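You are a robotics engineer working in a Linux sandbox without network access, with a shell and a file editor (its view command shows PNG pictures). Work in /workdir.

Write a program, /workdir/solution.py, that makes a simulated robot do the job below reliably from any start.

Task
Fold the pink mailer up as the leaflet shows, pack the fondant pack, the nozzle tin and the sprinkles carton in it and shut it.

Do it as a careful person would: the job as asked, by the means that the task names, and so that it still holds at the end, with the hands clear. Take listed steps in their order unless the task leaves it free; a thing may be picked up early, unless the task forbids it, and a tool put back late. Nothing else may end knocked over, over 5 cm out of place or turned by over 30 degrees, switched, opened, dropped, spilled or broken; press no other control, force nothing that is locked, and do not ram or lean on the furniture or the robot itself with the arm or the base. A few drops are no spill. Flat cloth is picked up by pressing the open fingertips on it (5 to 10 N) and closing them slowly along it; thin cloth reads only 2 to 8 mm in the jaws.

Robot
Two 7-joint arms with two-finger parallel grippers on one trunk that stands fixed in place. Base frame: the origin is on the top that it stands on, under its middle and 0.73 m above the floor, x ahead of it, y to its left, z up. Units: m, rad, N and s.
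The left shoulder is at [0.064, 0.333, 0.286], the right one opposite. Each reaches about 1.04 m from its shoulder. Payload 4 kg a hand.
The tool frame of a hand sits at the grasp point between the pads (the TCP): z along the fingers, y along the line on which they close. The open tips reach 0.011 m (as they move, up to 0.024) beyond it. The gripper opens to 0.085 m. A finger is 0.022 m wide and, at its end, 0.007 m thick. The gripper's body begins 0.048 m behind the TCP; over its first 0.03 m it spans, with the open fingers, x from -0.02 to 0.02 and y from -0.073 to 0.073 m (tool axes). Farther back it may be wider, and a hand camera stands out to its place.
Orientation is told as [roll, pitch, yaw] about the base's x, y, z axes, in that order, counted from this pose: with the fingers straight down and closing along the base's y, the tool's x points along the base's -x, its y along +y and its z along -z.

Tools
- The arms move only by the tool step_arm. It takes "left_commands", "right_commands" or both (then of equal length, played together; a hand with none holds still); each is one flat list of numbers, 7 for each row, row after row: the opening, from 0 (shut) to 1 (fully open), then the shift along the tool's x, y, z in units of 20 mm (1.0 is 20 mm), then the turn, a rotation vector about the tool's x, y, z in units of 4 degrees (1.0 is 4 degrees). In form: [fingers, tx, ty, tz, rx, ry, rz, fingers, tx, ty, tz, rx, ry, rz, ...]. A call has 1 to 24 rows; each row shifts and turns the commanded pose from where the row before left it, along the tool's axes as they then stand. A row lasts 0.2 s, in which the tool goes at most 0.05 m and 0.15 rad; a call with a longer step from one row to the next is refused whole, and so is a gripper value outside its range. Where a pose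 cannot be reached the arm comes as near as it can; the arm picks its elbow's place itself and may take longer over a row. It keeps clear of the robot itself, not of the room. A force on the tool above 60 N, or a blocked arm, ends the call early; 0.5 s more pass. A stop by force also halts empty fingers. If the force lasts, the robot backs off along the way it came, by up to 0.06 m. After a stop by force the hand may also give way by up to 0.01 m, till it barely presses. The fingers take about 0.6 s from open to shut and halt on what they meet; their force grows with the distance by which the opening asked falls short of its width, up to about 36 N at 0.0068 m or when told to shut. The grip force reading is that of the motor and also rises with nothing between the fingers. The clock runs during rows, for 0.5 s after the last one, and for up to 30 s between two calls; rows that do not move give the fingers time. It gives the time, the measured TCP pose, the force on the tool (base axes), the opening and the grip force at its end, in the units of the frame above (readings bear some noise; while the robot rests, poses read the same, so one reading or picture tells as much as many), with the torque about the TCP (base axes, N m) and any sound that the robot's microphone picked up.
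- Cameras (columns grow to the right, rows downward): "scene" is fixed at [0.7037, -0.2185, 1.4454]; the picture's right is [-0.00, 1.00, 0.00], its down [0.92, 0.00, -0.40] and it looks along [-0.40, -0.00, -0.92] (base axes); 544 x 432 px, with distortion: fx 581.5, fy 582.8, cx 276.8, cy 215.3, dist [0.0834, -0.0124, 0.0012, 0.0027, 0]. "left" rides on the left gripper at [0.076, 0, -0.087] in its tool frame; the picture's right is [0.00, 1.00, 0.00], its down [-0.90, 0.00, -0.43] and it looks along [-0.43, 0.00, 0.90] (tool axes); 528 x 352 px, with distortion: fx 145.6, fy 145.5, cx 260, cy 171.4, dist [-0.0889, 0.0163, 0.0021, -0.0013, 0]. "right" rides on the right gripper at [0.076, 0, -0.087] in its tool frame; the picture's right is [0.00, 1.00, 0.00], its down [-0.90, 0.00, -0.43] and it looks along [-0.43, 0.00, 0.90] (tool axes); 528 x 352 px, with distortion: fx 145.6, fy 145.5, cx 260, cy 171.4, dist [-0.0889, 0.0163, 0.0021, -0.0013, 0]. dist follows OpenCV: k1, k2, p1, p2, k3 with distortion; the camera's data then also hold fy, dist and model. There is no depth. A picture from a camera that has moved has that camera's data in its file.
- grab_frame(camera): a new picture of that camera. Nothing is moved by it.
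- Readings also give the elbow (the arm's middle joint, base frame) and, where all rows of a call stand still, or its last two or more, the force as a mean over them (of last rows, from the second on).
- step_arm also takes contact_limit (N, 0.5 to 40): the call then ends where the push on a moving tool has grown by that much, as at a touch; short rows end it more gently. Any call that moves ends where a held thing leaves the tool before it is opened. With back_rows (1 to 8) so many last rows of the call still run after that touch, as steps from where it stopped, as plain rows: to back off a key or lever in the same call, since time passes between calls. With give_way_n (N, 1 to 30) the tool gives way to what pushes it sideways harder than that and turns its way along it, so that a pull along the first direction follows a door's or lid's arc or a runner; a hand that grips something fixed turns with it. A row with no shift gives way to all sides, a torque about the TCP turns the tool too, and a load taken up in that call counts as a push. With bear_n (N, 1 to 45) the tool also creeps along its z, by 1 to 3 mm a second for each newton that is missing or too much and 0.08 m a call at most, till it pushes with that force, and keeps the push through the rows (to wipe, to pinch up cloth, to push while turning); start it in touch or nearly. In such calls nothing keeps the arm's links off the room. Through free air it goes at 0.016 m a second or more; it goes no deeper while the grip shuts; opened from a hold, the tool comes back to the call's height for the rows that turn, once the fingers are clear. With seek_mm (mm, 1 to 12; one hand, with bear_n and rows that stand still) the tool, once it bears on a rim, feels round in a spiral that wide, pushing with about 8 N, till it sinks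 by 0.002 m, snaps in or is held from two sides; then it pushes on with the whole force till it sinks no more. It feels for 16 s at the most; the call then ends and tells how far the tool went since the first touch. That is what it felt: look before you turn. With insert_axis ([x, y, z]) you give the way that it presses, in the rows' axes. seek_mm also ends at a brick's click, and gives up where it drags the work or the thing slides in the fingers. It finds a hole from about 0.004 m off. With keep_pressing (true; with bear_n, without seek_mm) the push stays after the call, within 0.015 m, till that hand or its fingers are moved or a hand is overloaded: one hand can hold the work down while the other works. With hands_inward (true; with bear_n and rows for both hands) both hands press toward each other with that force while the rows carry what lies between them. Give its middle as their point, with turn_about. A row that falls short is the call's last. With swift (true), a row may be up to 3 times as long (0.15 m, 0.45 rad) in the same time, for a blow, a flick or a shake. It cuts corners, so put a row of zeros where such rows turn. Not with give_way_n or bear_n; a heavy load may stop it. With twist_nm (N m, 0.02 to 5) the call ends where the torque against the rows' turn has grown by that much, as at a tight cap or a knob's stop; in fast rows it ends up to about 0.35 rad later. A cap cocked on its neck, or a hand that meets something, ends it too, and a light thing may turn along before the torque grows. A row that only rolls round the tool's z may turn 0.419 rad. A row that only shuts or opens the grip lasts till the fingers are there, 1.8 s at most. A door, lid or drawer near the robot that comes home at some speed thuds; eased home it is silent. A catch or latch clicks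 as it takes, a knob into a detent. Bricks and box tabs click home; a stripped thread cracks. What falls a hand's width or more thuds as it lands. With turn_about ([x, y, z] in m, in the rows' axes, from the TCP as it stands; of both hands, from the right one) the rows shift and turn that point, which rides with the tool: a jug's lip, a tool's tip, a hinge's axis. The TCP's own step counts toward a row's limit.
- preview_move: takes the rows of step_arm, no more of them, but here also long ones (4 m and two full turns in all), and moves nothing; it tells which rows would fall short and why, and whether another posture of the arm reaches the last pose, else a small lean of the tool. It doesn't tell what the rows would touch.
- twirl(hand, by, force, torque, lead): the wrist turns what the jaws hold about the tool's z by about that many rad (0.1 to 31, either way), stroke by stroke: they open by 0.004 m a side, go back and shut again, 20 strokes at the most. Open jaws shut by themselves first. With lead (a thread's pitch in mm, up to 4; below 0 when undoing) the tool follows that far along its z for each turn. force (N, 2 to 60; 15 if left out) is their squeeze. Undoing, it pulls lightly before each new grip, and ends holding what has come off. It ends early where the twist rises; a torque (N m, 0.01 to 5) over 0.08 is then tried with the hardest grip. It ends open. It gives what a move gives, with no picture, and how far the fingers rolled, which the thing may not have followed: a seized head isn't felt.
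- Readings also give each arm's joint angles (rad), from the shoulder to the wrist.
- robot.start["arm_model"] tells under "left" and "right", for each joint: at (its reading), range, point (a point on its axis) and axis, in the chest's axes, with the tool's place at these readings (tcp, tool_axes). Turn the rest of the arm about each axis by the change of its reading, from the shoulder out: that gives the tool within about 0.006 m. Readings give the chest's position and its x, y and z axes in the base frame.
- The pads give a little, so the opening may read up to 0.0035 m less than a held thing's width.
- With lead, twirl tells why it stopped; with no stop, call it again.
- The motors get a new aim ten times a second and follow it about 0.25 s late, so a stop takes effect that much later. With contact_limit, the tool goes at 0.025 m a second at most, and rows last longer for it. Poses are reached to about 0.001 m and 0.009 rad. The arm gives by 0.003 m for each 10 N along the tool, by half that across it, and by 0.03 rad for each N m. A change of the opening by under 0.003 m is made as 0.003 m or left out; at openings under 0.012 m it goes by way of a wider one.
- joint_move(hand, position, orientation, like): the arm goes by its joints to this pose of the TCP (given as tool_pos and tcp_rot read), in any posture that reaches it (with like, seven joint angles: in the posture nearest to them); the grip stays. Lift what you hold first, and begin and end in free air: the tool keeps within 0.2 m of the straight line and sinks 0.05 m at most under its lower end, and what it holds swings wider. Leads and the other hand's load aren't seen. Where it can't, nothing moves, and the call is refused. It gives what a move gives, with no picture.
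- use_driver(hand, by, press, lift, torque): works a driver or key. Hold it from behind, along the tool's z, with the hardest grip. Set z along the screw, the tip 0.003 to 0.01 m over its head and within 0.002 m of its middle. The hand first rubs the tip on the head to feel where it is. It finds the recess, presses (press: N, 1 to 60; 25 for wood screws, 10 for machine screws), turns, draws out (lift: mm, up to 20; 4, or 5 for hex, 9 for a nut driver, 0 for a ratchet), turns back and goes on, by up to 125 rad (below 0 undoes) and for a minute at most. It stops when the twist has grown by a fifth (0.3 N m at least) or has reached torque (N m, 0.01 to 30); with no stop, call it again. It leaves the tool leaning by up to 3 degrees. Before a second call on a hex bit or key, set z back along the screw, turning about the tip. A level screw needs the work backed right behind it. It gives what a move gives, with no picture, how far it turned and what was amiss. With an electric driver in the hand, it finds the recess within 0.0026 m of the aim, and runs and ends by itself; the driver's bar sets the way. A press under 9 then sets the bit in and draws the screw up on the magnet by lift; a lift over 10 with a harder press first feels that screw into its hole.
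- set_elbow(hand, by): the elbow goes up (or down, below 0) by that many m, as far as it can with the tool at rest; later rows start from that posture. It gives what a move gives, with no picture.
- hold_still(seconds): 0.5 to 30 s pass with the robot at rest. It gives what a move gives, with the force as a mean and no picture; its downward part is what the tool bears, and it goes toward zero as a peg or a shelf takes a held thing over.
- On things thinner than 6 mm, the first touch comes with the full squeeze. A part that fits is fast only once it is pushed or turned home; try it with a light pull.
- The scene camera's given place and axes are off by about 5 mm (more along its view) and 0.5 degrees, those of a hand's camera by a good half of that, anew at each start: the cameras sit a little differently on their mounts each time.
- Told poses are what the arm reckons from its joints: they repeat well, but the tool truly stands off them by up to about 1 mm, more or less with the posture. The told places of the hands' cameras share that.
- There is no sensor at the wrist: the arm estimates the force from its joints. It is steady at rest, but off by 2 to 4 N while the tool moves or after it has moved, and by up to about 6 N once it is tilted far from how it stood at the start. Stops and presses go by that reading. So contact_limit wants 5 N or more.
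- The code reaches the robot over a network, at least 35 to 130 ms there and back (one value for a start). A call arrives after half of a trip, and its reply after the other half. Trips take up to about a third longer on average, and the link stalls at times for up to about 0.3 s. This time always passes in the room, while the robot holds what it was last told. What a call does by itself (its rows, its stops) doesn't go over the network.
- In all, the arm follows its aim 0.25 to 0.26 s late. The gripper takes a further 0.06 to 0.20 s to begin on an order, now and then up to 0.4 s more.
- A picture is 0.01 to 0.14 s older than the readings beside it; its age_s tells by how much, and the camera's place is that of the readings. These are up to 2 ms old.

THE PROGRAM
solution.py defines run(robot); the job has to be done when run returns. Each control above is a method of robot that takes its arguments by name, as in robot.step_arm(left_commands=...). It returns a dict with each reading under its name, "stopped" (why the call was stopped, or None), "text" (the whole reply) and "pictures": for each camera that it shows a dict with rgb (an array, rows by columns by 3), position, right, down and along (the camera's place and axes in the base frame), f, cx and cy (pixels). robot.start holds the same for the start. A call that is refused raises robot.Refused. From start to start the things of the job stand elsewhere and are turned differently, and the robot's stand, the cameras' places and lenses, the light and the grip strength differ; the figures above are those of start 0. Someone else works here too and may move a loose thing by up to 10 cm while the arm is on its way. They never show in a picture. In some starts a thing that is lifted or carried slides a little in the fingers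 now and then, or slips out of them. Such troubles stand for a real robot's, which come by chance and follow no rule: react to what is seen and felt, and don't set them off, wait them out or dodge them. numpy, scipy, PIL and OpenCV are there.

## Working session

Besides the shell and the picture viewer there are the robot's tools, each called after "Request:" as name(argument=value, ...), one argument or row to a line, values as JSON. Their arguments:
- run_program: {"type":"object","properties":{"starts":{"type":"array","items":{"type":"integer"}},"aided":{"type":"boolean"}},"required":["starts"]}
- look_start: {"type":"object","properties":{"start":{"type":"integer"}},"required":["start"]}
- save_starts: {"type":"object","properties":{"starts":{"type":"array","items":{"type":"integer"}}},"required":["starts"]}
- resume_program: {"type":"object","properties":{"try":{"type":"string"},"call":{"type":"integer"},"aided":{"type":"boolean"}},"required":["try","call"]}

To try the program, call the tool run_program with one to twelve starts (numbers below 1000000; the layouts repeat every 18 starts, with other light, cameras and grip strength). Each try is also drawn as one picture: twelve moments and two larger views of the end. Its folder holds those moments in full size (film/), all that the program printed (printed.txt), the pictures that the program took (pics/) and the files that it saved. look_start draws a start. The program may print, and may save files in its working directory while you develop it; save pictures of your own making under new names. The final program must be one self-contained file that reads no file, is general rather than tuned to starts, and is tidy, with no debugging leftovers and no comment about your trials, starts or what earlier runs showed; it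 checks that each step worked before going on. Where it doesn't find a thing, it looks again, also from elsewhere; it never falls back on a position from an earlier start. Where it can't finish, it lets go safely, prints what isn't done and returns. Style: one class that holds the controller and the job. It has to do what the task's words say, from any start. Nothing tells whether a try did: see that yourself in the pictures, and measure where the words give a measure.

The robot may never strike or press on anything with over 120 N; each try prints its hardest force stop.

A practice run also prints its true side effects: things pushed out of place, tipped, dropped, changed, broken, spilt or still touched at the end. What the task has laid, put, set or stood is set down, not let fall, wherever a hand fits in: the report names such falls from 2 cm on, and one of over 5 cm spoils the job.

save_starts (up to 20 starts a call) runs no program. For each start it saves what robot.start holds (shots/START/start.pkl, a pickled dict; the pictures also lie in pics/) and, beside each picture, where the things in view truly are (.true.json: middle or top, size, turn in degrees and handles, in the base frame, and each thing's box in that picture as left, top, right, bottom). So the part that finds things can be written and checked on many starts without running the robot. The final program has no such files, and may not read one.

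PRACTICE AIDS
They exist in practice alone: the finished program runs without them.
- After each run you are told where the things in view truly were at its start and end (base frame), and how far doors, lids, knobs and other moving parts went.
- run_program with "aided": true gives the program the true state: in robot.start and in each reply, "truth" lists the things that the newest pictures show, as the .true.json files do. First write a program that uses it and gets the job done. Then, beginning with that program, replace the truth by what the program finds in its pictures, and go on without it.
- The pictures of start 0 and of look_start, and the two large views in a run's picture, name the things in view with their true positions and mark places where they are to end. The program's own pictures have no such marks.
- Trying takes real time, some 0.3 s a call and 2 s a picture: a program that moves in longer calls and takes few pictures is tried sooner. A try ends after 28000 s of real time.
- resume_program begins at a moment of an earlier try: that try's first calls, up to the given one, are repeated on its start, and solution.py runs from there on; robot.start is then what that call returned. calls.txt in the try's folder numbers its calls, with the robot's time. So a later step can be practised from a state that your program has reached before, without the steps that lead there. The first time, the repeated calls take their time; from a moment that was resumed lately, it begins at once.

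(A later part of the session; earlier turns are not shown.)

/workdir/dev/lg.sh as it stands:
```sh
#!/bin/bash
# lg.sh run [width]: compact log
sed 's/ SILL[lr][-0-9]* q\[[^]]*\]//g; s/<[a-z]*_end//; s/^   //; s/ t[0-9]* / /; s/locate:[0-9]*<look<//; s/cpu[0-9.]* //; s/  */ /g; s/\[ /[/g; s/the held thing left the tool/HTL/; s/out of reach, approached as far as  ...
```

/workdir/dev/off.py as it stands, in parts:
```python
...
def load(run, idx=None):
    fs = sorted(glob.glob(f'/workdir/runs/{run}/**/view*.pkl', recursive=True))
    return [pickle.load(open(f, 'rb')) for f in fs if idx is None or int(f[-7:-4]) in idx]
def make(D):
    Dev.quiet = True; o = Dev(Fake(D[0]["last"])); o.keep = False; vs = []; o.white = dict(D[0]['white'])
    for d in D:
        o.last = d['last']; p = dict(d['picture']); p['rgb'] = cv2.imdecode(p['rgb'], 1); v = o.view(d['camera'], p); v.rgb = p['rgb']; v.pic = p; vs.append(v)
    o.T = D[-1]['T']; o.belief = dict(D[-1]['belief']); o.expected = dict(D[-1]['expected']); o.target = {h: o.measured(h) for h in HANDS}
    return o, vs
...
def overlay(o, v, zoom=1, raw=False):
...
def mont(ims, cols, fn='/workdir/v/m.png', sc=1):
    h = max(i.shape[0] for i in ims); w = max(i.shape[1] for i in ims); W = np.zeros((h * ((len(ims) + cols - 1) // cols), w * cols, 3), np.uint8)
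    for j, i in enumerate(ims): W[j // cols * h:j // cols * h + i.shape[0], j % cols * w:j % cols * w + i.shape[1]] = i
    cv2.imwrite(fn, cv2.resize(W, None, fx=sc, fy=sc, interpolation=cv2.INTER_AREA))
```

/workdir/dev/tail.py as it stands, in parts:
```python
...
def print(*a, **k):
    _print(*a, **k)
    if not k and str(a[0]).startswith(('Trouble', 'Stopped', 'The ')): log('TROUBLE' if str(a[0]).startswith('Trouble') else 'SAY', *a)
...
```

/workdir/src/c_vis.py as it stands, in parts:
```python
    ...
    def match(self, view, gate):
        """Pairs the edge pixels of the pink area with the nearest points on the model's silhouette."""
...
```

```bash
cd /workdir; cat src/e_fold.py
```

```text
    # ---- Folding ----

    @staticmethod
    def hand(side):
        """The hand that stands at an end of the mailer while its lid points toward the robot."""
        return HANDS[side < 0]

    def approach(self, goals):
        """Brings hands to poses over the mailer, and looks till it lies where they take it to be."""
        for _ in range(3):
            self.travel(goals)
            moved = self.look()[1]
            if moved < 6:
                return
            if moved > 30:
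                break
        raise RuntimeError('the mailer has moved')

    def drag_track(self):
        """A blank that points away from the robot first slides sideways, so that its lid leads over free table."""
        (x, y, yaw), goal = self.site, PLACES['flat'][:2]
        return [(.75 * x + .25 * goal[0], goal[1]), goal] if sin(yaw) < 0 and abs(y - goal[1]) > 35 else [goal]

    def drag(self):
        """Slides the flat blank to its place under a fingertip, which slips on it by about half the way."""
        for _ in range(9):
            way = np.array([*self.drag_track()[0], 0]) - self.box[:3, 3]
            if np.linalg.norm(way) < 18:
                return
            hand = 'left' if way[1] > 0 else 'right'
            start = carry(self.box, (0, 35, 3)) + 55 * unit(way)
            end = start + unit(way) * min(1.6 * np.linalg.norm(way), 160)
            lean = -np.degrees(np.arcsin(np.clip((end[0] - self.room + 70) / 333, 0, .5)))
            tip = lambda point, z: aim(point + z * Z, 0, (lean, 0))
            self.rest(HANDS[hand == 'left'])
            self.grip({hand: 0})
            self.travel({hand: tip(start, 70)}, WORLD)
            if self.look()[1] > 15:
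                continue
            self.move(hand, tip(start, 5), base=WORLD)
            self.move(hand, tip(start, -5), base=WORLD, speed=40)
            self.move(hand, tip(end, -5), base=WORLD, speed=100)
            self.lift(hand, 110)
            self.belief.update(x=self.belief['x'] + (end - start)[0] / 2, y=self.belief['y'] + (end - start)[1] / 2)
            self.look()
        raise RuntimeError('the blank does not follow the finger')

    @staticmethod
    def holding_pose(side, u, lean):
        """Open fingertips on both sides of the back wall's hinge keep the blank from sliding and turning."""
        return aim((side * u, 62, 3), 90 - 90 * side, (side * lean, 0), 68, x=11)

    def bear_down(self, hand, pose, force=23):
        self.move(hand, up(pose, 5))
        self.move(hand, up(pose, -8), speed=40)
        for _ in range(6):
            if self.push(hand) > force:
                return
            self.lift(hand, -min(3, (force + 5 - self.push(hand)) / 5))

    def fold_front(self):
        """Lifts the front wall by its edge, then folds it far over, so that it springs back to about upright.

        For the lift the other hand presses close to the hinge, or the floor would rise too, and pushes back.
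        """
        def tip(out, z, lean=0):
            return aim((side * 25, -56.5 - out, z), 90 - 90 * side, (side * lean, 0), y=-7 * side)

        def begin(hold, gap, force):
            self.grip({holder: gap, pusher: 0})
            self.approach({holder: up(hold, 70), pusher: tip(65, 70)})
            self.bear_down(holder, hold, force)
            self.move(pusher, tip(65, 8))

        def finish(path, back, angle, least):
            self.move(pusher, *(tip(*point) for point in path))
            self.wait(3)
            self.move(pusher, *(tip(*point) for point in back), tip(50, 80))
            self.lift(holder, 85)
            self.confirm('front', angle, least)

        if self.belief['front'] < 22:
            self.drag()
        facing = 1 if sin(self.belief['yaw']) > 0 else -1
        side = -facing if cos(self.belief['yaw']) > 0 else facing
        holder, pusher = self.hand(-side * facing), self.hand(side * facing)
        lift, over = flap_path(57.5, 45, 148, 12)
        over = [(*point, min(20, 7 * i)) for i, point in enumerate(over)]
        if self.belief['front'] < 22:
            begin(aim((side * 25, 22, 3), 90, (0, 12), 50, x=11), 50, 28)
            braced = frame((0, -5, 0)) @ np.linalg.inv(self.box) @ self.target[holder]
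            self.play({pusher: [tip(65, -2), tip(56, -2), tip(45.5, -1)], holder: [None, None, braced]}, speed=40)
            finish(lift + [(26, 44), (17, 49)], [], 36, 22)
            self.rest()
        if self.belief['front'] < 62:
            begin(self.holding_pose(-side, 5, 20), 68, 23)
            finish(lift[3:] + over, over[-2:0:-2], 78, 62)

    def take_front(self, hand, pose):
        """Pinches the standing front wall, which may lean outward, from above."""
        ahead = frame((0, -9, 0)) @ pose
        self.grip({hand: 54})
        self.approach({hand: up(ahead, 50)})
        self.move(hand, ahead, pose)
        self.pinch(hand)

    def slide(self, stage, *hands):
        """Slides the mailer, which these hands hold, to the place for a stage."""
        moves = [on_table(*site) @ np.linalg.inv(self.box) for site in glide(self.site, PLACES[stage], 6)]
        self.play({hand: [move @ self.target[hand] for move in moves] for hand in hands}, 90, 25, WORLD)
        self.belief.update(zip(SITE, PLACES[stage]))

    def let_go(self, hand):
        self.grip({hand: 36})
        self.move(hand, drawn_back(self.target[hand], 60), base=WORLD)
        self.rest()

    def astray(self, stage):
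        x, y, yaw = self.site - PLACES[stage]
        return np.hypot(x, y) > 14 or abs(wrap(yaw)) > 5

    def place(self, stage):
        """Brings the mailer to the place for a stage, with the hand whose wrist has to roll least for it."""
        def twist(hand, pose):
            postures = [self.posture(hand, on_table(*site) @ pose) for site in glide(self.site, PLACES[stage], 6)]
            postures.append(self.posture(hand, self.box @ pose))
            return max(abs(wrap(roll - bearing)) for roll, _, bearing in postures)

        if self.astray(stage):
            poses = [aim((0, -56.5, 31), camera) for camera in (0, 180)]
            hand, pose = min(itertools.product(HANDS, poses), key=lambda option: twist(*option))
            self.rest(HANDS[hand == 'left'])
            self.take_front(hand, pose)
            self.slide(stage, hand)
            self.let_go(hand)

    def crease_side(self, side):
        """Folds in both ears at one end, and rolls the inner wall over onto the outer one."""
        self.place('flat')
        holder, pusher = self.hand(-side), self.hand(side)
        hold = self.holding_pose(-side, 45, 8)
        self.grip({holder: 68, pusher: 0})
        self.approach({holder: up(hold, 70), pusher: aim((side * 132, -90, 80), -90)})
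        self.bear_down(holder, hold)
        for name, fold, angle, least in (('front ear', self.fold_front_ear, 85, 60),
                                         ('back ear', self.fold_back_ear, 86, 68), ('inner', self.fold_inner, 89, 68)):
            if (name, side) not in self.done:
                fold(pusher, side)
                self.confirm((name, side), angle, least)
                self.done.add((name, side))
        self.lift(holder, 85)

    def fold_front_ear(self, hand, side):
        """Pushes low on the ear, fingertip first. A push higher up would tip the wall over and dig the ear in."""
        def tip(angle, z=17):
            u, v, _ = carry(turn(Z, angle), (38, -7 * abs(sin(angle)) - 11 * abs(cos(angle)) - 1.5, 0))
            lean = side * np.interp(angle, (0, 45, 114, 152), (0, 20, 20, 8)), -np.interp(angle, (-25, 19), (0, 5))
            return aim((side * (100 + u), v - 61, z), -90, lean)

        self.travel({hand: tip(-25, 80)})
        self.move(hand, tip(-25))
        if not self.move(hand, *map(tip, np.linspace(0, 152, 9)), contact_limit=20):
            raise RuntimeError('the front ear is stuck')
        self.wait(3)
        self.move(hand, tip(120), tip(80), tip(80, 80), aim((side * 130, 78, 80), -90, (0, -8)))
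        self.expect({'front': 76}, 6)

    def fold_back_ear(self, hand, side):
        tip = lambda out, z: aim((side * (100 + out), 78, z), -90, (0, -8), y=7 * side)
        lift, over = flap_path(50, 38, 152)
        self.travel({hand: tip(58, 80)})
        self.move(hand, tip(58, 8))
        self.move(hand, tip(58, -1), tip(41, -1), speed=40)
        self.move(hand, *(tip(*point) for point in lift + over))
        self.wait(3)
        self.move(hand, *(tip(*point) for point in over[:0:-2]), tip(20, 80))

    def fold_inner(self, hand, side):
        tip = lambda u, z: aim((side * u, 5, z), -90, (-side * np.interp(u, (165, 200), (0, 6)), 0), y=7 * side)
        self.travel({hand: tip(232, 80)})
        self.move(hand, tip(232, 8))
        self.move(hand, tip(232, -1), tip(213, -1), speed=40)
        self.move(hand, *(tip(165 + out, z) for out, z in flap_path(57, 45, 90)[0]))
        self.move(hand, *(tip(*point) for point in ((189, 46), (170, 46), (150, 40), (134, 28), (128, 14), (128, 6))),
                  speed=120)
        self.wait(3)
        self.move(hand, tip(134, 30), tip(165, 80))
        self.expect({('rim', side): 10}, 3)

    def raise_back(self):
        """Raises the back wall by its ears, hand over hand. The right hand keeps holding it.

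        The fingertips take an ear at its upper front corner and press, so that it follows even if it pivots in them.
        The last pinch is nearer to the wall, or the fingers would come down on the front ear.
        """
        def grasp(side, angle, lean, spot=(72, 42)):
            return aim(carry(turn(X, angle, np.array([0, 56.5, 1.5])), (side * 100, *spot)), -90, (0, -lean))

        def take(side, pose):
            self.move(self.hand(side), up(pose, 50), pose)
            self.pinch(self.hand(side))

        def stroke(side, start, lean, end, *spot):
            other = self.hand(-side)
            if not self.gap[other]:
                self.grip({other: 34})
                self.move(other, drawn_back(self.target[other], 60), base=WORLD)
            path = np.linspace((start, lean), (end, lean + min(end - start, 24)), 5)[1:]
            self.move(self.hand(side), *(up(grasp(side, *angles, *spot), -2) for angles in path), spin=25)

        angles = np.maximum((0, 24, 40, 66), min(self.belief['back'] - self.belief['floor'], 66))
        self.grip(dict.fromkeys(HANDS, 34))
        self.approach({'left': up(grasp(1, angles[0], 3), 60), 'right': up(grasp(-1, angles[1], -3), 60)})
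        for side, start, lean, end in zip((1, -1, 1), angles, (3, -3, 0), angles[1:]):
            take(side, grasp(side, start, lean))
            stroke(side, start, lean, end)
        self.expect({'floor': 0}, .1)
        self.confirm('back', 62, 46)
        take(-1, grasp(-1, self.belief['back'], 9, LAST_PINCH))
        self.slide('raised', *HANDS)
        stroke(-1, self.belief['back'], 9, 88, LAST_PINCH)
        self.slide('first end', 'right')
        self.expect({'back': 85}, 3)
        self.expect({('back ear', side): 89 for side in SIDES}, 2)

    def raise_outer(self, side):
        """Lifts an outer wall off the table, then pushes it upright, so that it springs back to about half way.

        The finger comes down well beside the standing inner wall. It leans as far as the arm needs to unfold.
        """
        def tip(u, z, lean=6):
            return aim((side * u, 8, z), -90, (side * lean, -fore), y=7 * side)

        hand, fore = self.hand(side), 9
        self.grip({hand: 0})
        self.approach({hand: tip(182, 90)})
        while fore < 25 and np.linalg.norm(arm_span(hand, self.box @ tip(182, 0))) < NEAREST_WRIST + 6:
            fore += 1
        for squeeze in (14, 18, 22, None):
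            if self.belief['outer', side] > 13:
                break
            if squeeze is None:
                raise RuntimeError('the outer wall does not rise with the finger')
            self.move(hand, tip(206, 75, 2), tip(206, 12, 2), tip(184, 8))
            self.move(hand, tip(178, 1), tip(169 - squeeze, 1), speed=50)
            self.move(hand, *(tip(103 + (66 - squeeze) * cos(a), 2 + 62 * sin(a) - a / 10) for a in (5, 12, 20, 30, 40, 50)),
                      speed=120)
            self.wait(2)
            self.move(hand, tip(175, 45), tip(182, 90))
            self.expect({('outer', side): 18}, 8)
            self.gauge(('outer', side), self.look(CAMERAS)[0], (0, 6, 12))
        self.move(hand, tip(200, 75, 3), tip(200, 12, 3), tip(178, 6, 7))
        self.move(hand, *(tip(u, z, 8) for u, z in ((158, 8), (142, 20), (125, 32), (106, 38))), speed=120)
        self.wait(2.5)
        self.move(hand, tip(155, 36, 8), tip(160, 95, 8))
        self.expect({('rim', side): 10, ('inner', side): 89}, 5)
        self.confirm(('outer', side), 48, 32)

    def press_rim(self, hand, side, u):
        """Presses on the double wall's top with the palm, at u, while the hand rolls about that point."""
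        def palm(z, roll):
            return turn(Y, -side * roll, np.array([side * u, 0, z + 42])) @ aim((side * u, 30, z), -90, (0, -51))

        z = 24
        self.move(hand, palm(38, -17), palm(z, -17), speed=40)
        for roll, force in ((-17, 20), (6, 22), (14, 22), (22, 22), (22, 50), (24, 50), (26, 50), (28, 50)):
            self.move(hand, palm(z, roll), speed=30, spin=14)
            for _ in range(5):
                if self.clicks < 2 and self.push(hand) < force - 4:
                    z -= min(7, (force - self.push(hand)) / 2.6)
                    self.move(hand, palm(z, roll), speed=30)
            if force > 40:
                self.wait(1)
            if self.clicks > 1:
                break
        self.move(hand, palm(z + 2, 8), speed=30, spin=14)
        self.move(hand, palm(20, 8), palm(24, -17), palm(38, -17), speed=60)

    def latch(self, side):
        """Takes the double wall between the open fingers, and presses on its top till its tabs click home.

        The inner finger pushes the inner wall upright over the slots. The outer finger stays clear, or its friction
        would take the push.
        """
        def pad(u, z, gap, lean, v=8, fore=-9):
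            return aim((side * u, v, z), -90, (side * lean, fore), gap, y=-side * gap / 2), gap

        hand, self.clicks = self.hand(side), 0
        self.grip({hand: 85})
        self.move(hand, pad(156, 90, 85, 15), pad(156, 34, 85, 15))
        self.raise_elbow(hand)
        self.move(hand, pad(130, 42, 85, 15), pad(104.5, 53, 85, 15), speed=100)
        self.move(hand, pad(104.5, 53, 65, 15), pad(104.5, 53, 45, 15), pad(104.5, 42, 40, 8), pad(104.5, 36, 32, 0),
                  speed=60)
        self.move(hand, pad(105, 38, 32, 0, 15, -25), pad(105, 40, 32, 0, 21, -36), speed=40)
        self.raise_elbow(hand)
        self.move(hand, pad(105, 42, 32, 0, 30, -51), speed=40)
        for u in (107, 110, 105):
            try:
                if self.clicks < 2:
                    self.press_rim(hand, side, u)
            except RuntimeError as trouble:
                print(f'Trouble while pressing the tabs home: {trouble}.')
        self.move(hand, pad(105, 50, 32, 0, 21, -38), pad(105, 75, 32, 0, 8, -20), speed=80)
        self.move(hand, aim((side * 120, -10, 125), -90, (0, -9)))
        if not self.clicks:
            self.expect({('outer', side): 55, ('rim', side): 25, ('inner', side): 90}, 15)
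            raise RuntimeError('the tabs did not click home')
        self.expect({('outer', side): 89.6, ('rim', side): 85, ('inner', side): 95, ('front ear', side): 90,
                     ('back ear', side): 90, 'front': 90}, .3)
        self.expect({'back': 88}, 1.5)
        self.done.add(('rim', side))

    def roll_in(self, side):
        """Rolls a side wall over the ears and locks it. The other hand keeps its hold, whatever happens."""
        def step(again):
            if again:
                self.review([('outer', side)])
            self.raise_outer(side)
            self.latch(side)

        self.attempt('rolling a side wall in', step, [self.hand(side)], 4)

    def first_end(self):
        if ('rim', 1) not in self.done:
            if self.belief['floor'] < 8:
                self.place('raising')
            self.raise_back()
            self.roll_in(1)
            self.let_go('right')

    def second_end(self):
        if ('rim', -1) not in self.done:
            self.place('second end')
            self.take_front('left', aim((55, -56.5, 26), 0, (12, 0)))
            self.roll_in(-1)
            self.rest('right')
            self.slide('packing', 'left')
            self.let_go('left')
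```

```bash
cd /workdir; cat src/f_shut.py src/g_run.py; cat dev/tail.py; cat dev/mk.py; cat src/build.sh
```

```text
    # ---- Shutting ----

    @staticmethod
    def on_lid(tilt, off=0., along=75, u=0):
        """Open fingertips on the lid's outer face."""
        return aim(carry(lid_frame(tilt), (u, 1.5 + off, along)), 90, (0, -12), 70, x=-11)

    @staticmethod
    def at_tuck(tilt, bend, along=30, off=0., u=68):
        """A level hand that reaches in from the right, with its fingers flat to the bent tuck flap."""
        flap = lid_frame(tilt) @ frame((0, 0, 109.7)) @ turn(X, bend)
        return flap @ frame((-u - 24, off, along)) @ turn(Y, 90)

    @staticmethod
    def beside(side):
        return aim((side * 150, -40, 200), 90 - 90 * side, (0, -8))

    def lower_lid(self):
        """Folds both wings in and tips the lid till they are between the walls, then sets its crease."""
        def wing(side, fold, tilt):
            return (lid_frame(tilt) @ turn(Z, -side * fold, np.array([side * 92., 0, 0]))
                    @ aim((side * 124, 0, 67), 90 - 90 * side, (-side * 3, 0)))

        def both(poses):
            return {self.hand(side): poses(side) for side in SIDES}

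        def leave(side):
            hand, pose = self.hand(side), drawn_back(wing(side, 94, 40), 36)
            self.grip({hand: 40})
            self.move(hand, pose, frame((side * 55, 0, 0)) @ pose, self.beside(side))

        if self.belief['lid'] > 42:
            return
        self.place('packing')
        start, folds = max(2, self.belief['lid']), {side: self.belief['wing', side] for side in SIDES}
        self.grip(dict.fromkeys(HANDS, 36))
        self.approach(both(lambda side: drawn_back(wing(side, folds[side], start), 55)))
        self.play(both(lambda side: [wing(side, folds[side], start)]))
        self.pinch(*HANDS)
        self.play(both(lambda side: [wing(side, fold, start) for fold in np.linspace(folds[side], 94, 9)[1:]]))
        stations = list(zip(glide(self.site, PLACES['shutting'], 6), np.linspace(start, 40, 7)[1:]))
        self.play(both(lambda side: [on_table(*site) @ wing(side, 94, tilt) for site, tilt in stations]), base=WORLD,
                  spin=18)
        self.belief.update(zip(SITE, PLACES['shutting']))
        self.expect({'back': 91.3}, 1)
        self.expect({'lid': 40, ('wing', 1): 87, ('wing', -1): 87})
        on = lambda tilt, off=0: self.on_lid(tilt, off, u=25)
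        leave(1)
        self.grip({'left': 70})
        self.travel({'left': up(on(40, 10), 70)})
        self.raise_elbow('left')
        self.move('left', on(40, 10))
        self.move('left', on(40), speed=50)
        leave(-1)
        self.move('left', on(50), on(62), on(70), on(78), speed=80)
        self.wait(3)
        self.move('left', on(68), on(58), on(50), speed=60)
        self.move('left', on(46, 15), up(on(46, 15), 40))
        self.confirm('lid', 55, 42)

    def nudge(self, stage):
        """Slides the mailer, whose front wall is under the lid, between the open fingertips of both hands."""
        def ends(off, z=28):
            return {self.hand(side): aim((side * (104.5 + off), 0, z), 90 - 90 * side, (side * 22, side * 5 - 30), 50, x=-11)
                    for side in SIDES}

        self.grip(dict.fromkeys(HANDS, 50))
        self.approach(ends(45, 110))
        for off, speed in ((14, 150), (-3, 30)):
            self.play({hand: [pose] for hand, pose in ends(off).items()}, speed)
        self.slide(stage, *HANDS)
        for off, z in ((14, 28), (45, 130)):
            self.play({hand: [pose] for hand, pose in ends(off, z).items()}, 120)
        self.look()

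    def tuck_in(self):
        """Creases the tuck flap with the lid half up, and pushes it in behind the front wall."""
        def stop(off, z):
            return aim((-30, 56.5 + off + .268 * (59 - z), z), 90, (0, -15), 70, x=-11)

        def face(tilt, bend, off=0, u=68):
            return self.at_tuck(tilt, bend, 18, 8.5 + off, u)

        start = self.belief['lid'], min(self.belief['tuck'], 60)
        tilt = min(start[0], 52)
        self.grip({'left': 70, 'right': 50})
        self.travel({'right': self.beside(-1), 'left': stop(25, 165)})
        self.swing('right', self.box @ self.at_tuck(tilt, 0, u=160), TUCKING_JOINTS)
        self.move('left', stop(25, 135), stop(14, 44))
        self.move('left', stop(0, 44), speed=60)
        self.move('right', self.at_tuck(*start, u=125), self.at_tuck(*start))
        self.pinch('right')
        self.move('right', *(self.at_tuck(*angles) for angles in np.linspace(start, (tilt, 90), 8)))
        self.wait(3)
        self.move('right', self.at_tuck(tilt, 70), self.at_tuck(tilt, 50))
        self.grip({'right': 40})
        self.move('right', self.at_tuck(tilt, 50, u=102), face(tilt, 48, 16, 102))
        self.grip({'right': 0})
        self.move('right', face(tilt, 48, 16))
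        self.move('right', *(face(tilt, bend) for bend in (56, 68, 82, 98, 116)), speed=80)
        self.move('right', face(60, 116), face(66, 114), face(71, 108), face(72, 98), speed=60)
        self.move('right', face(70, 90, 6), face(70, 90, 6, 150))
        self.move('left', stop(14, 44), stop(40, 125))
        self.press_lid()
        self.move('right', self.at_tuck(tilt, 20, u=180), spin=42)
        self.swing('right', self.box @ self.beside(-1), RESTING_JOINTS)

    def press_lid(self):
        self.move('left', self.on_lid(62, 15, 85))
        self.move('left', *(self.on_lid(tilt, 0, 85) for tilt in (70, 80, 91)), speed=80)
        self.wait(4)
        self.move('left', self.on_lid(84, 0, 85), speed=15)
        self.lift('left', 100)

    def shut(self):
        tucked = self.belief['lid'] + self.belief['tuck'] > 160
        if self.astray('shutting') and not (tucked and self.belief['lid'] > 82):
            self.nudge('shutting')
        if not tucked:
            self.tuck_in()
        elif self.belief['lid'] <= 82:
            self.grip({'left': 70})
            self.travel({'left': up(self.on_lid(62, 15, 85), 40)})
            self.press_lid()
        self.rest()
        self.expect({'tuck': 89}, 1)
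        self.confirm('lid', 89, 82)
        self.confirm('tuck', 89, 72)

    # ---- The job ----

    def attempt(self, what, step, hands=HANDS, tries=9):
        """Runs a step. After a mishap these hands withdraw and the step begins again."""
        for count in range(tries):
            try:
                if count:
                    self.withdraw(hands)
                return step(count > 0)
            except (RuntimeError, self.robot.Refused) as trouble:
                print(f'Trouble while {what}: {trouble}.')
        raise RuntimeError(f'{what} keeps failing')

    def steps(self):
        def folding(folds, action, *arguments):
            def step(again):
                if again:
                    self.review(folds)
                action(*arguments)
            return step

        return [('looking for the mailer and the things', lambda again: self.survey()),
                ('clearing the table', lambda again: self.clear_table()),
                ('folding the front wall', folding(['front'], self.fold_front)),
                *(('creasing the ears and inner wall of an end', folding([], self.crease_side, side)) for side in SIDES),
                ('locking the first end', folding(['back', ('outer', 1)], self.first_end)),
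                ('locking the second end', folding([('outer', -1)], self.second_end)),
                *((f'packing the {name}', lambda again, name=name: self.pack(name, again)) for name in ITEMS),
                ('lowering the lid', folding(['lid', ('wing', 1), ('wing', -1)], self.lower_lid)),
                ('tucking the lid in', folding(['lid', 'tuck'], self.shut))]

    def run(self):
        steps = self.steps()
        try:
            while steps:
                self.attempt(*steps[0])
                steps.pop(0)
            print('The mailer is folded, packed and shut.')
        except RuntimeError as trouble:
            print(f'Stopped: {trouble}. Not done: ' + '; '.join(what for what, _ in steps) + '.')
            try:
                self.withdraw()
            except (RuntimeError, self.robot.Refused) as trouble:
                print(f'The hands are open but could not move aside: {trouble}.')


def run(robot):
    MailerJob(robot).run()


import pickle, time, sys, zlib, base64, copy
np.set_printoptions(precision=1, suppress=True, linewidth=220)
TRUE = {'front': 'front wall', 'back': 'back wall', 'lid': 'lid', 'tuck': 'tuck flap'}
for k, s in ((1, 'right'), (-1, 'left')):
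    TRUE.update({(a, k): f'{s} {b}' for a, b in (('front ear', 'front ear'), ('back ear', 'back ear'), ('outer', 'outer wall'), ('rim', 'wall top'), ('inner', 'inner wall'), ('wing', 'lid wing'))})
short = lambda n: n if isinstance(n, str) else ''.join(w[:2] for w in n[0].split()) + '+-'[n[1] < 0]
STATE = None; UNTIL = None; WATCH = (); SILL = False
def log(*a):
    with open('log.txt', 'a') as f: print(*a, file=f)
_print = print
def print(*a, **k):
    _print(*a, **k)
    if not k and str(a[0]).startswith(('Trouble', 'Stopped', 'The ')): log('TROUBLE' if str(a[0]).startswith('Trouble') else 'SAY', *a)
def where():
    f = sys._getframe(1); out = []
    while f:
        n = f.f_code.co_name
        if n not in ('send', 'play', 'move', 'note', 'where', 'attempt', 'step', 'run', '<lambda>', '<listcomp>', 'call', 'report'): out.append(f'{n}:{f.f_lineno}' if len(out) == 0 else n)
        if n == 'attempt': break
        f = f.f_back
    return '<'.join(out[:3])
class Count:
    def __init__(s, robot): s.robot = robot; s.start = robot.start; s.Refused = robot.Refused; s.n = 0
    def __getattr__(s, name):
        def call(**k):
            s.n += 1; return getattr(s.robot, name)(**k)
        return call
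class Dev(MailerJob):
    keep = True; said = {}; quiet = False
    def __init__(s, robot):
        s.T = {}; s.fresh = set(); s.dump = []; s.shots = 0; s.sill = {}; super().__init__(Count(robot))
    def note(s, rep):
        for t in rep.get('truth') or []: s.T[t['name']] = t; s.fresh.add(t['name'])
        ex = [l for l in rep.get('text', '').split('\n') if l and not l.startswith(('left_', 'right_', 'chest', 'time', 'left joints', 'right joints', 'stops so far', 'hardest press'))]
        r = super().note(rep)
        if s.quiet: return r
        if not rep.get('pictures') and hasattr(s, 'belief'):
            out = f"   c{s.robot.n} t{rep.get('time', 0):.0f} {where().rsplit('<', 1)[0]}"
            for h in HANDS:
                P = s.measured(h); key = (tuple(P[:3, 3].round()), round(s.opening(h)))
                if s.said.get(h) != key or abs(np.array(s.last[h + '_ft_force'])).max() > 6:
                    out += f" |{h[0].upper()} {carry(np.linalg.inv(s.box), P[:3, 3] + tip_reach(min(85, s.opening(h))) * P[:3, 2]).round().astype(int)} g{s.opening(h):.0f} F{np.round(s.box[:3, :3].T @ s.last[h + '_ft_force']).astype(int)}"
                s.said[h] = key
                E = 1000 * np.array(s.last[h + '_elbow']); W = (P @ WRIST)[:3]
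                A = np.array([(*p, 50) for a, b in ((SHOULDER[h], E), (E, W), (W, W + 200 * P[:3, 2])) for p in np.linspace(a, b, 8)]); A = np.vstack([A, hand_balls(P, 40)])
                c = (np.hypot(np.maximum(467 - A[:, 0], 0), np.maximum(np.abs(A[:, 2] - 382) - 28, 0)) - A[:, 3]).min(); q = np.degrees(s.last[h + '_joint angles'])
                if c < 20 and SILL or abs(q[6]) > 165: out += f" SILL{h[0]}{c:.0f} q{q.round().astype(int)}"
            if any(w in where() for w in WATCH) and s.T and not where().startswith('grip'):
                s.fresh = set()
                for c in CAMERAS:
                    if c == 'scene' or s.target[c][2, 3] < 140:
                        for t in s.robot.grab_frame(camera=c).get('truth') or []: s.T[t['name']] = t; s.fresh.add(t['name'])
                if 'pink mailer' in s.fresh: out += f" floor{carry(np.linalg.inv(s.box), 1000 * np.array(s.T['pink mailer']['centre'])).round().astype(int)}"
                for n, k in TRUE.items():
                    if 'pink mailer ' + k in s.fresh:
                        t = s.T['pink mailer ' + k]['now']
                        if abs(t - s.said.get(('w', n), 0)) > 1: out += f' {short(n)}={t:.0f}'; s.said['w', n] = t
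            log(out, (str(ex)[:230] if ex else '').replace('; the commanded pose is now the measured one', '').replace('stopped in ', ''))
        return r
    def view(s, camera, picture):
        v = super().view(camera, picture); s.shots += 1; v.n = s.shots
        if s.keep:
            pickle.dump(dict(camera=camera, picture={**picture, 'rgb': cv2.imencode('.png', np.asarray(picture['rgb'], np.uint8))[1]}, last={k: x for k, x in s.last.items() if k not in ('pictures', 'truth')}, T=s.T, belief=s.belief, expected=s.expected, white=s.white, things=s.things), open(f'view{s.shots:03d}.pkl', 'wb'))
        return v
    def true_pose(s):
        m = s.T['pink mailer']; a = m['yaw']
        for n, k, o in (('front wall', -1, 0), ('back wall', 1, 0), ('left outer wall', 1, -90), ('right outer wall', -1, -90)):
            t = s.T.get('pink mailer ' + n)
            if t and 'pink mailer ' + n in s.fresh: b = heading(k * np.array(t['axis'])) + o; a = a + np.clip(wrap(b - a), -.5, .5) if abs(wrap(b - a)) < 3 else b; break
        return np.array([1000 * m['centre'][0], 1000 * m['centre'][1], a])
    def report(s, tag):
        b = s.site; out = f"{tag} t{s.last['time']:.0f} v{s.shots} at{b}"
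        if s.T and 'pink mailer' in s.T:
            e = b - s.true_pose(); e[2] = wrap(e[2]); out += f" err{e}{'' if 'pink mailer' in s.fresh else 'OLD'}"
        for n, k in TRUE.items():
            if 'pink mailer ' + k in s.fresh or not s.T:
                t = s.T['pink mailer ' + k]['now'] if s.T else np.nan; key = (round(np.nan_to_num(t) / 3), round(s.belief[n] / 3))
                if s.said.get(n, (0, 0)) != key: out += f" {short(n)}={t:.0f}/{s.belief[n]:.0f}"
                s.said[n] = key
        s.fresh = set(); log(out)
    def thing_errors(s, names=ITEMS):
        for n, t in s.things.items():
            if n in s.T and n in names:
                T = s.T[n]; log('  THING', n, (1000 * np.array(T['centre'])).round(), T['yaw'], 'err', np.array([*(t.pose[:2, 3] - 1000 * np.array(T['centre'][:2])), wrap(2 * (heading(t.pose[:, 0]) - T['yaw'])) / 2]), f'm{t.misfit:.2f}')
    def locate(s, views, *a, **k):
        t = time.process_time(); r = super().locate(views, *a, **k); s.quiet or s.report(f' LOOK {where()} {"".join(v.camera[0] for v in views)} d{r[0]:.1f} m{r[1]:.3f} cpu{time.process_time() - t:.1f}'); return r
    def gauge(s, name, *a, **k):
        r = super().gauge(name, *a, **k); s.quiet or log(f' GAUGE {short(name)} {r:.0f}'); return r
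    def survey(s):
        super().survey(); s.report('SURVEY'); s.thing_errors()
    def fit_thing(s, name, views, place, size):
        t = super().fit_thing(name, views, place, size)
        if not s.quiet and 'pick_up' in where():
            T = s.T.get(name); log(' FIT', name, t and (t.pose[:2, 3].round(1), round(heading(t.pose[:, 0])), round(t.misfit, 2)), T and ((1000 * np.array(T['centre'])).round(), T['yaw']))
        return t
    def pick_up(s, name, g, *a, **k):
        log(f' PICK {name} at {s.things[name].pose[:2, 3]} {g.hand} angle {g.angle} lean {np.degrees(np.arcsin(-g.hold[0, 2])):.0f} cost {g.cost:.0f} for {where()}'); super().pick_up(name, g, *a, **k)
    SKIP = ('robot', 'last', 'edge_points', 'face_points', 'T', 'fresh', 'dump', 'sill')
    def checkpoint(s, i):
        d = {k: v for k, v in s.__dict__.items() if k not in s.SKIP}
        d['overview'] = [SimpleNamespace(camera=v.camera, told=v.told, f=v.f, centre=v.centre, ground=v.ground.astype(np.int8)) for v in s.overview]
        pickle.dump((i, s.robot.n, d), open(f'state{i:02d}.pkl', 'wb'))
    def steps(s):
        steps = super().steps(); first = 0
        if STATE:
            first, s.robot.n, d = pickle.loads(zlib.decompress(base64.b85decode(STATE))); s.__dict__.update(d)
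        def wrapped(i, what, step):
            def call(again):
                if not again: s.checkpoint(i)
                log(f'STEP {i} {what} c{s.robot.n} t{s.last["time"]:.0f}' + ' AGAIN' * again); return step(again)
            return call
        return [(st[0], wrapped(i, *st[:2]), *st[2:]) for i, st in enumerate(steps)][first:UNTIL]
def run(robot):
    job = Dev(robot); job.run(); job.photo('scene'); job.report('END'); print('end', job.robot.n, job.last['time'])
def truth(s, tag='', names=None):
    s.fresh = set()
    for c in CAMERAS:
        for t in s.robot.grab_frame(camera=c).get('truth') or []: s.T[t['name']] = t; s.fresh.add(t['name'])
    B = np.linalg.inv(on_table(*s.true_pose())); out = f'{tag} true{s.true_pose()} z{s.T["pink mailer"]["centre"][2]}'
    for n, k in TRUE.items():
        t = s.T.get('pink mailer ' + k)
        if t and t['name'] in s.fresh and (names is None or short(n) in names): out += f' {short(n)}={t["now"]}{carry(B, 1000 * np.array(t["centre"])).round().astype(int)}'
    log(out)
def _mend(s):
    old = dict(s.target); MailerJob.mend_targets(s)
    for h in HANDS:
        if s.target[h] is not old[h] and not s.quiet: log(' MEND', h, (s.target[h] - old[h])[:3, 3], round(np.abs(s.target[h] - old[h])[:3, :3].max(), 3))
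Dev.mend_targets = _mend
#!/usr/bin/env python3
# usage: mk.py [run step] [until=N] [extra.py]  -> builds solution.py with the dev tail
import sys, zlib, base64, pickle, subprocess
a=sys.argv[1:]; extra=[x for x in a if x.endswith('.py')]; until=[x for x in a if '=' in x]; a=[x for x in a if x not in extra+until]
subprocess.run(['/workdir/src/build.sh','dev/tail.py',*extra])
with open('/workdir/solution.py','a') as f:
    for x in until:
        k,v=x.split('='); f.write(f'{k.upper()} = {v.split(",") if k=="watch" else v}\n')
    if a:
        raw=open(f'/workdir/runs/{a[0]}/state{int(a[1]):02d}.pkl','rb').read(); print('resume at call',pickle.loads(raw)[1])
        f.write(f'STATE = {base64.b85encode(zlib.compress(raw,9))!r}\n')
#!/bin/bash
# usage: build.sh [dev tail files...]
cd /workdir
cat src/[a-z]_*.py > solution.py
for f in "$@"; do cat $f >> solution.py; done
python3 -m py_compile solution.py && python3 -m pyflakes solution.py 2>/dev/null; wc -l solution.py
```

```bash
cd /workdir; dev/lg.sh 074_start82 200 | grep -n -E "STEP|LOOK|TROUBLE|SAY|GAUGE" | tail -70 | cut -c1-190
```

```text
143: LOOK confirm lrs d0.1 m0.006 v50 at[299.4 -0.1 90. ] err[-0.6 -0.1 -0. ] front=76/84 frea+=86/84
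144: GAUGE frea+ 84
151: LOOK confirm lrs d0.1 m0.006 v53 at[299. -0.9 90.5] err[-1. 0.1 -0. ] baea+=85/86
152: GAUGE baea+ 86
160: LOOK confirm lrs d0.2 m0.006 v56 at[298.8 -2.5 90.4] err[-0.2 -0.5 -0.1] front=76/77 ri+=9/9 in+=88/87
161: GAUGE in+ 87
164:STEP 4 creasing the ears and inner wall of an end c184 t269
167: LOOK approach lr d0.2 m0.017 v58 at[299.2 -2.1 90.6] err[0.2 -0.1 0.1] front=76/76
178: LOOK confirm lrs d0.1 m0.017 v61 at[299.8 -2.6 90.6] err[0.8 -0.6 0.1] frea-=86/86
179: GAUGE frea- 86
186: LOOK confirm lrs d0.1 m0.018 v64 at[299.2 -1.4 90.3] err[0.2 -0.4 -0.2] baea-=86/88
187: GAUGE baea- 88
195: LOOK confirm lrs d0.2 m0.021 v67 at[299.6 -0.1 90.4] err[0.6 -0.1 -0.1] front=75/79 ri-=10/10 in-=88/91
196: GAUGE in- 91
199:STEP 5 locking the first end c222 t328
204: LOOK approach lr d0.4 m0.005 v69 at[298.9 0.4 90.4] err[-0.1 0.4 -0.1] baea-=86/89
213: LOOK approach lr d0.3 m0.007 v71 at[314. -58.4 119.5] err[-0. 0.6 -0.3] front=80/84 baea+=85/89 in+=88/91 frea-=86/88 baea-=86/88
227: LOOK confirm lrs d0.3 m0.009 v74 at[317.5 -56.5 119.5] err[0.5 0.5 0.1] back=57/56 baea+=90/92 ri+=9/11
228: GAUGE back 56
238: LOOK approach lr d0.2 m0.016 v76 at[197.9 -77.2 96.5] err[-1.1 1.8 -0.4] back=82/90 baea+=85/89 ri+=9/10 in+=88/88 baea-=83/89 ri-=10/7 in-=88/92
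240: LOOK approach lr d0.3 m0.015 v78 at[197.6 -77.3 96.6] err[-1.4 1.7 -0.3] back=82/86 ri-=10/8
246: LOOK raise_outer lrs d0.3 m0.016 v81 at[196.6 -82.9 95.2] err[-1.4 1.1 0.1] back=83/82 ou+=17/18 ri+=9/11 in+=89/89 ri-=10/7
247: GAUGE ou+ 18
252: LOOK confirm lrs d0.3 m0.013 v84 at[199.3 -84.8 93. ] err[-0.7 2.2 0.1] back=84/84 frea+=89/84 baea+=89/89 ou+=48/50 ri+=9/10 baea-=88/89
253: GAUGE ou+ 50
281:STEP 6 locking the second end c310 t456
285: LOOK approach lr d0.5 m0.001 v86 at[197.6 -84.2 93.5] err[-3.4 -0.2 0. ] front=88/90 back=87/91 frea+=90/90 ou+=90/90 ri+=91/85 in+=88/95 ri-=10/10 in-=88/90
294: LOOK approach lr d0.5 m0.001 v88 at[235.3 112.3 70. ] err[0.3 -0.7 -0.1] front=90/90 back=87/87
299: LOOK approach lr d0.3 m0.002 v90 at[236.3 112.2 70.3] err[0.3 0.2 0.2]
305: LOOK raise_outer lrs d0.3 m0.002 v93 at[236.3 112.4 70. ] err[0.3 -0.6 -0.1] frea-=86/86 ou-=21/20 in-=89/90
306: GAUGE ou- 20
311: LOOK confirm lrs d0.4 m0.002 v96 at[235.9 112.5 70. ] err[-0.1 -0.5 -0.1] in+=88/95 ou-=48/48 in-=88/89
312: GAUGE ou- 48
342:STEP 7 packing the fondant pack c375 t555
343: LOOK pack lrs d4.3 m0.014 v99 at[246.2 0.4 89.4] err[1.2 1.4 -0.6] back=89/89 frea-=90/90 baea-=90/90 ou-=90/90 ri-=94/85 in-=86/95
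344: LOOK pack lrs d4.3 m0.014 v99 at[246.2 0.4 89.4] err[1.2 1.4 -0.6]OLD
345:TROUBLE Trouble while packing the fondant pack: the mailer cannot be made out.
347:STEP 7 packing the fondant pack c379 AGAIN
348: LOOK pack lrs d4.4 m0.013 v102 at[246.4 0.1 89.4] err[1.4 1.1 -0.6]
349: LOOK pack lrs d4.4 m0.013 v102 at[246.4 0.1 89.4] err[1.4 1.1 -0.6]OLD
350:TROUBLE Trouble while packing the fondant pack: the mailer cannot be made out.
352:STEP 7 packing the fondant pack c383 AGAIN
353: LOOK pack lrs d4.3 m0.018 v105 at[246.5 -0. 89.4] err[1.5 1. -0.6]
354: LOOK pack lrs d4.3 m0.018 v105 at[246.5 -0. 89.4] err[1.5 1. -0.6]OLD
355:TROUBLE Trouble while packing the fondant pack: the mailer cannot be made out.
357:STEP 7 packing the fondant pack c387 AGAIN
358: LOOK pack lrs d4.4 m0.017 v108 at[246.5 0.1 89.3] err[1.5 1.1 -0.7]
359: LOOK pack lrs d4.4 m0.017 v108 at[246.5 0.1 89.3] err[1.5 1.1 -0.7]OLD
360:TROUBLE Trouble while packing the fondant pack: the mailer cannot be made out.
362:STEP 7 packing the fondant pack c391 AGAIN
363: LOOK pack lrs d4.3 m0.017 v111 at[246.5 0.2 89.3] err[1.5 1.2 -0.7]
364: LOOK pack lrs d4.3 m0.017 v111 at[246.5 0.2 89.3] err[1.5 1.2 -0.7]OLD
365:TROUBLE Trouble while packing the fondant pack: the mailer cannot be made out.
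367:STEP 7 packing the fondant pack c395 AGAIN
368: LOOK pack lrs d4.3 m0.013 v114 at[246.5 0.3 89.3] err[1.5 1.3 -0.7]
369: LOOK pack lrs d4.3 m0.013 v114 at[246.5 0.3 89.3] err[1.5 1.3 -0.7]OLD
370:TROUBLE Trouble while packing the fondant pack: the mailer cannot be made out.
372:STEP 7 packing the fondant pack c399 AGAIN
373: LOOK pack lrs d4.3 m0.013 v117 at[246.5 0.3 89.3] err[1.5 1.3 -0.7]
374: LOOK pack lrs d4.3 m0.013 v117 at[246.5 0.3 89.3] err[1.5 1.3 -0.7]OLD
375:TROUBLE Trouble while packing the fondant pack: the mailer cannot be made out.
377:STEP 7 packing the fondant pack c403 AGAIN
378: LOOK pack lrs d4.3 m0.017 v120 at[246.5 0.2 89.3] err[1.5 1.2 -0.7]
379: LOOK pack lrs d4.3 m0.017 v120 at[246.5 0.2 89.3] err[1.5 1.2 -0.7]OLD
380:TROUBLE Trouble while packing the fondant pack: the mailer cannot be made out.
382:STEP 7 packing the fondant pack c407 AGAIN
383: LOOK pack lrs d4.3 m0.013 v123 at[246.4 0.3 89.3] err[1.4 1.3 -0.7]
384: LOOK pack lrs d4.3 m0.013 v123 at[246.4 0.3 89.3] err[1.4 1.3 -0.7]OLD
385:TROUBLE Trouble while packing the fondant pack: the mailer cannot be made out.
386:SAY Stopped: packing the fondant pack keeps failing. Not done: packing the fondant pack; packing the nozzle tin; packing the sprinkles carton; lowering the lid; tucking the lid in.
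```

```bash
cd /workdir/dev; cat > /tmp/t1.py <<'E'
exec(open('/workdir/dev/off.py').read())
D=load('074_start82',[97,98,99]); o,vs=make(D)
for v in vs: print(v.camera,len(v.edges),len(o.match(v,1)[0]),v.blind.mean(), v.light.mean())
mont([overlay(o,v,raw=True) for v in vs]+[overlay(o,v) for v in vs],3)
E
python3 /tmp/t1.py
```

```text
left 538 0 0.35075086805555555 116.95945
right 0 0 0.35229600694444446 126.73959
scene 907 103 0.3955834740990991 121.93285
```

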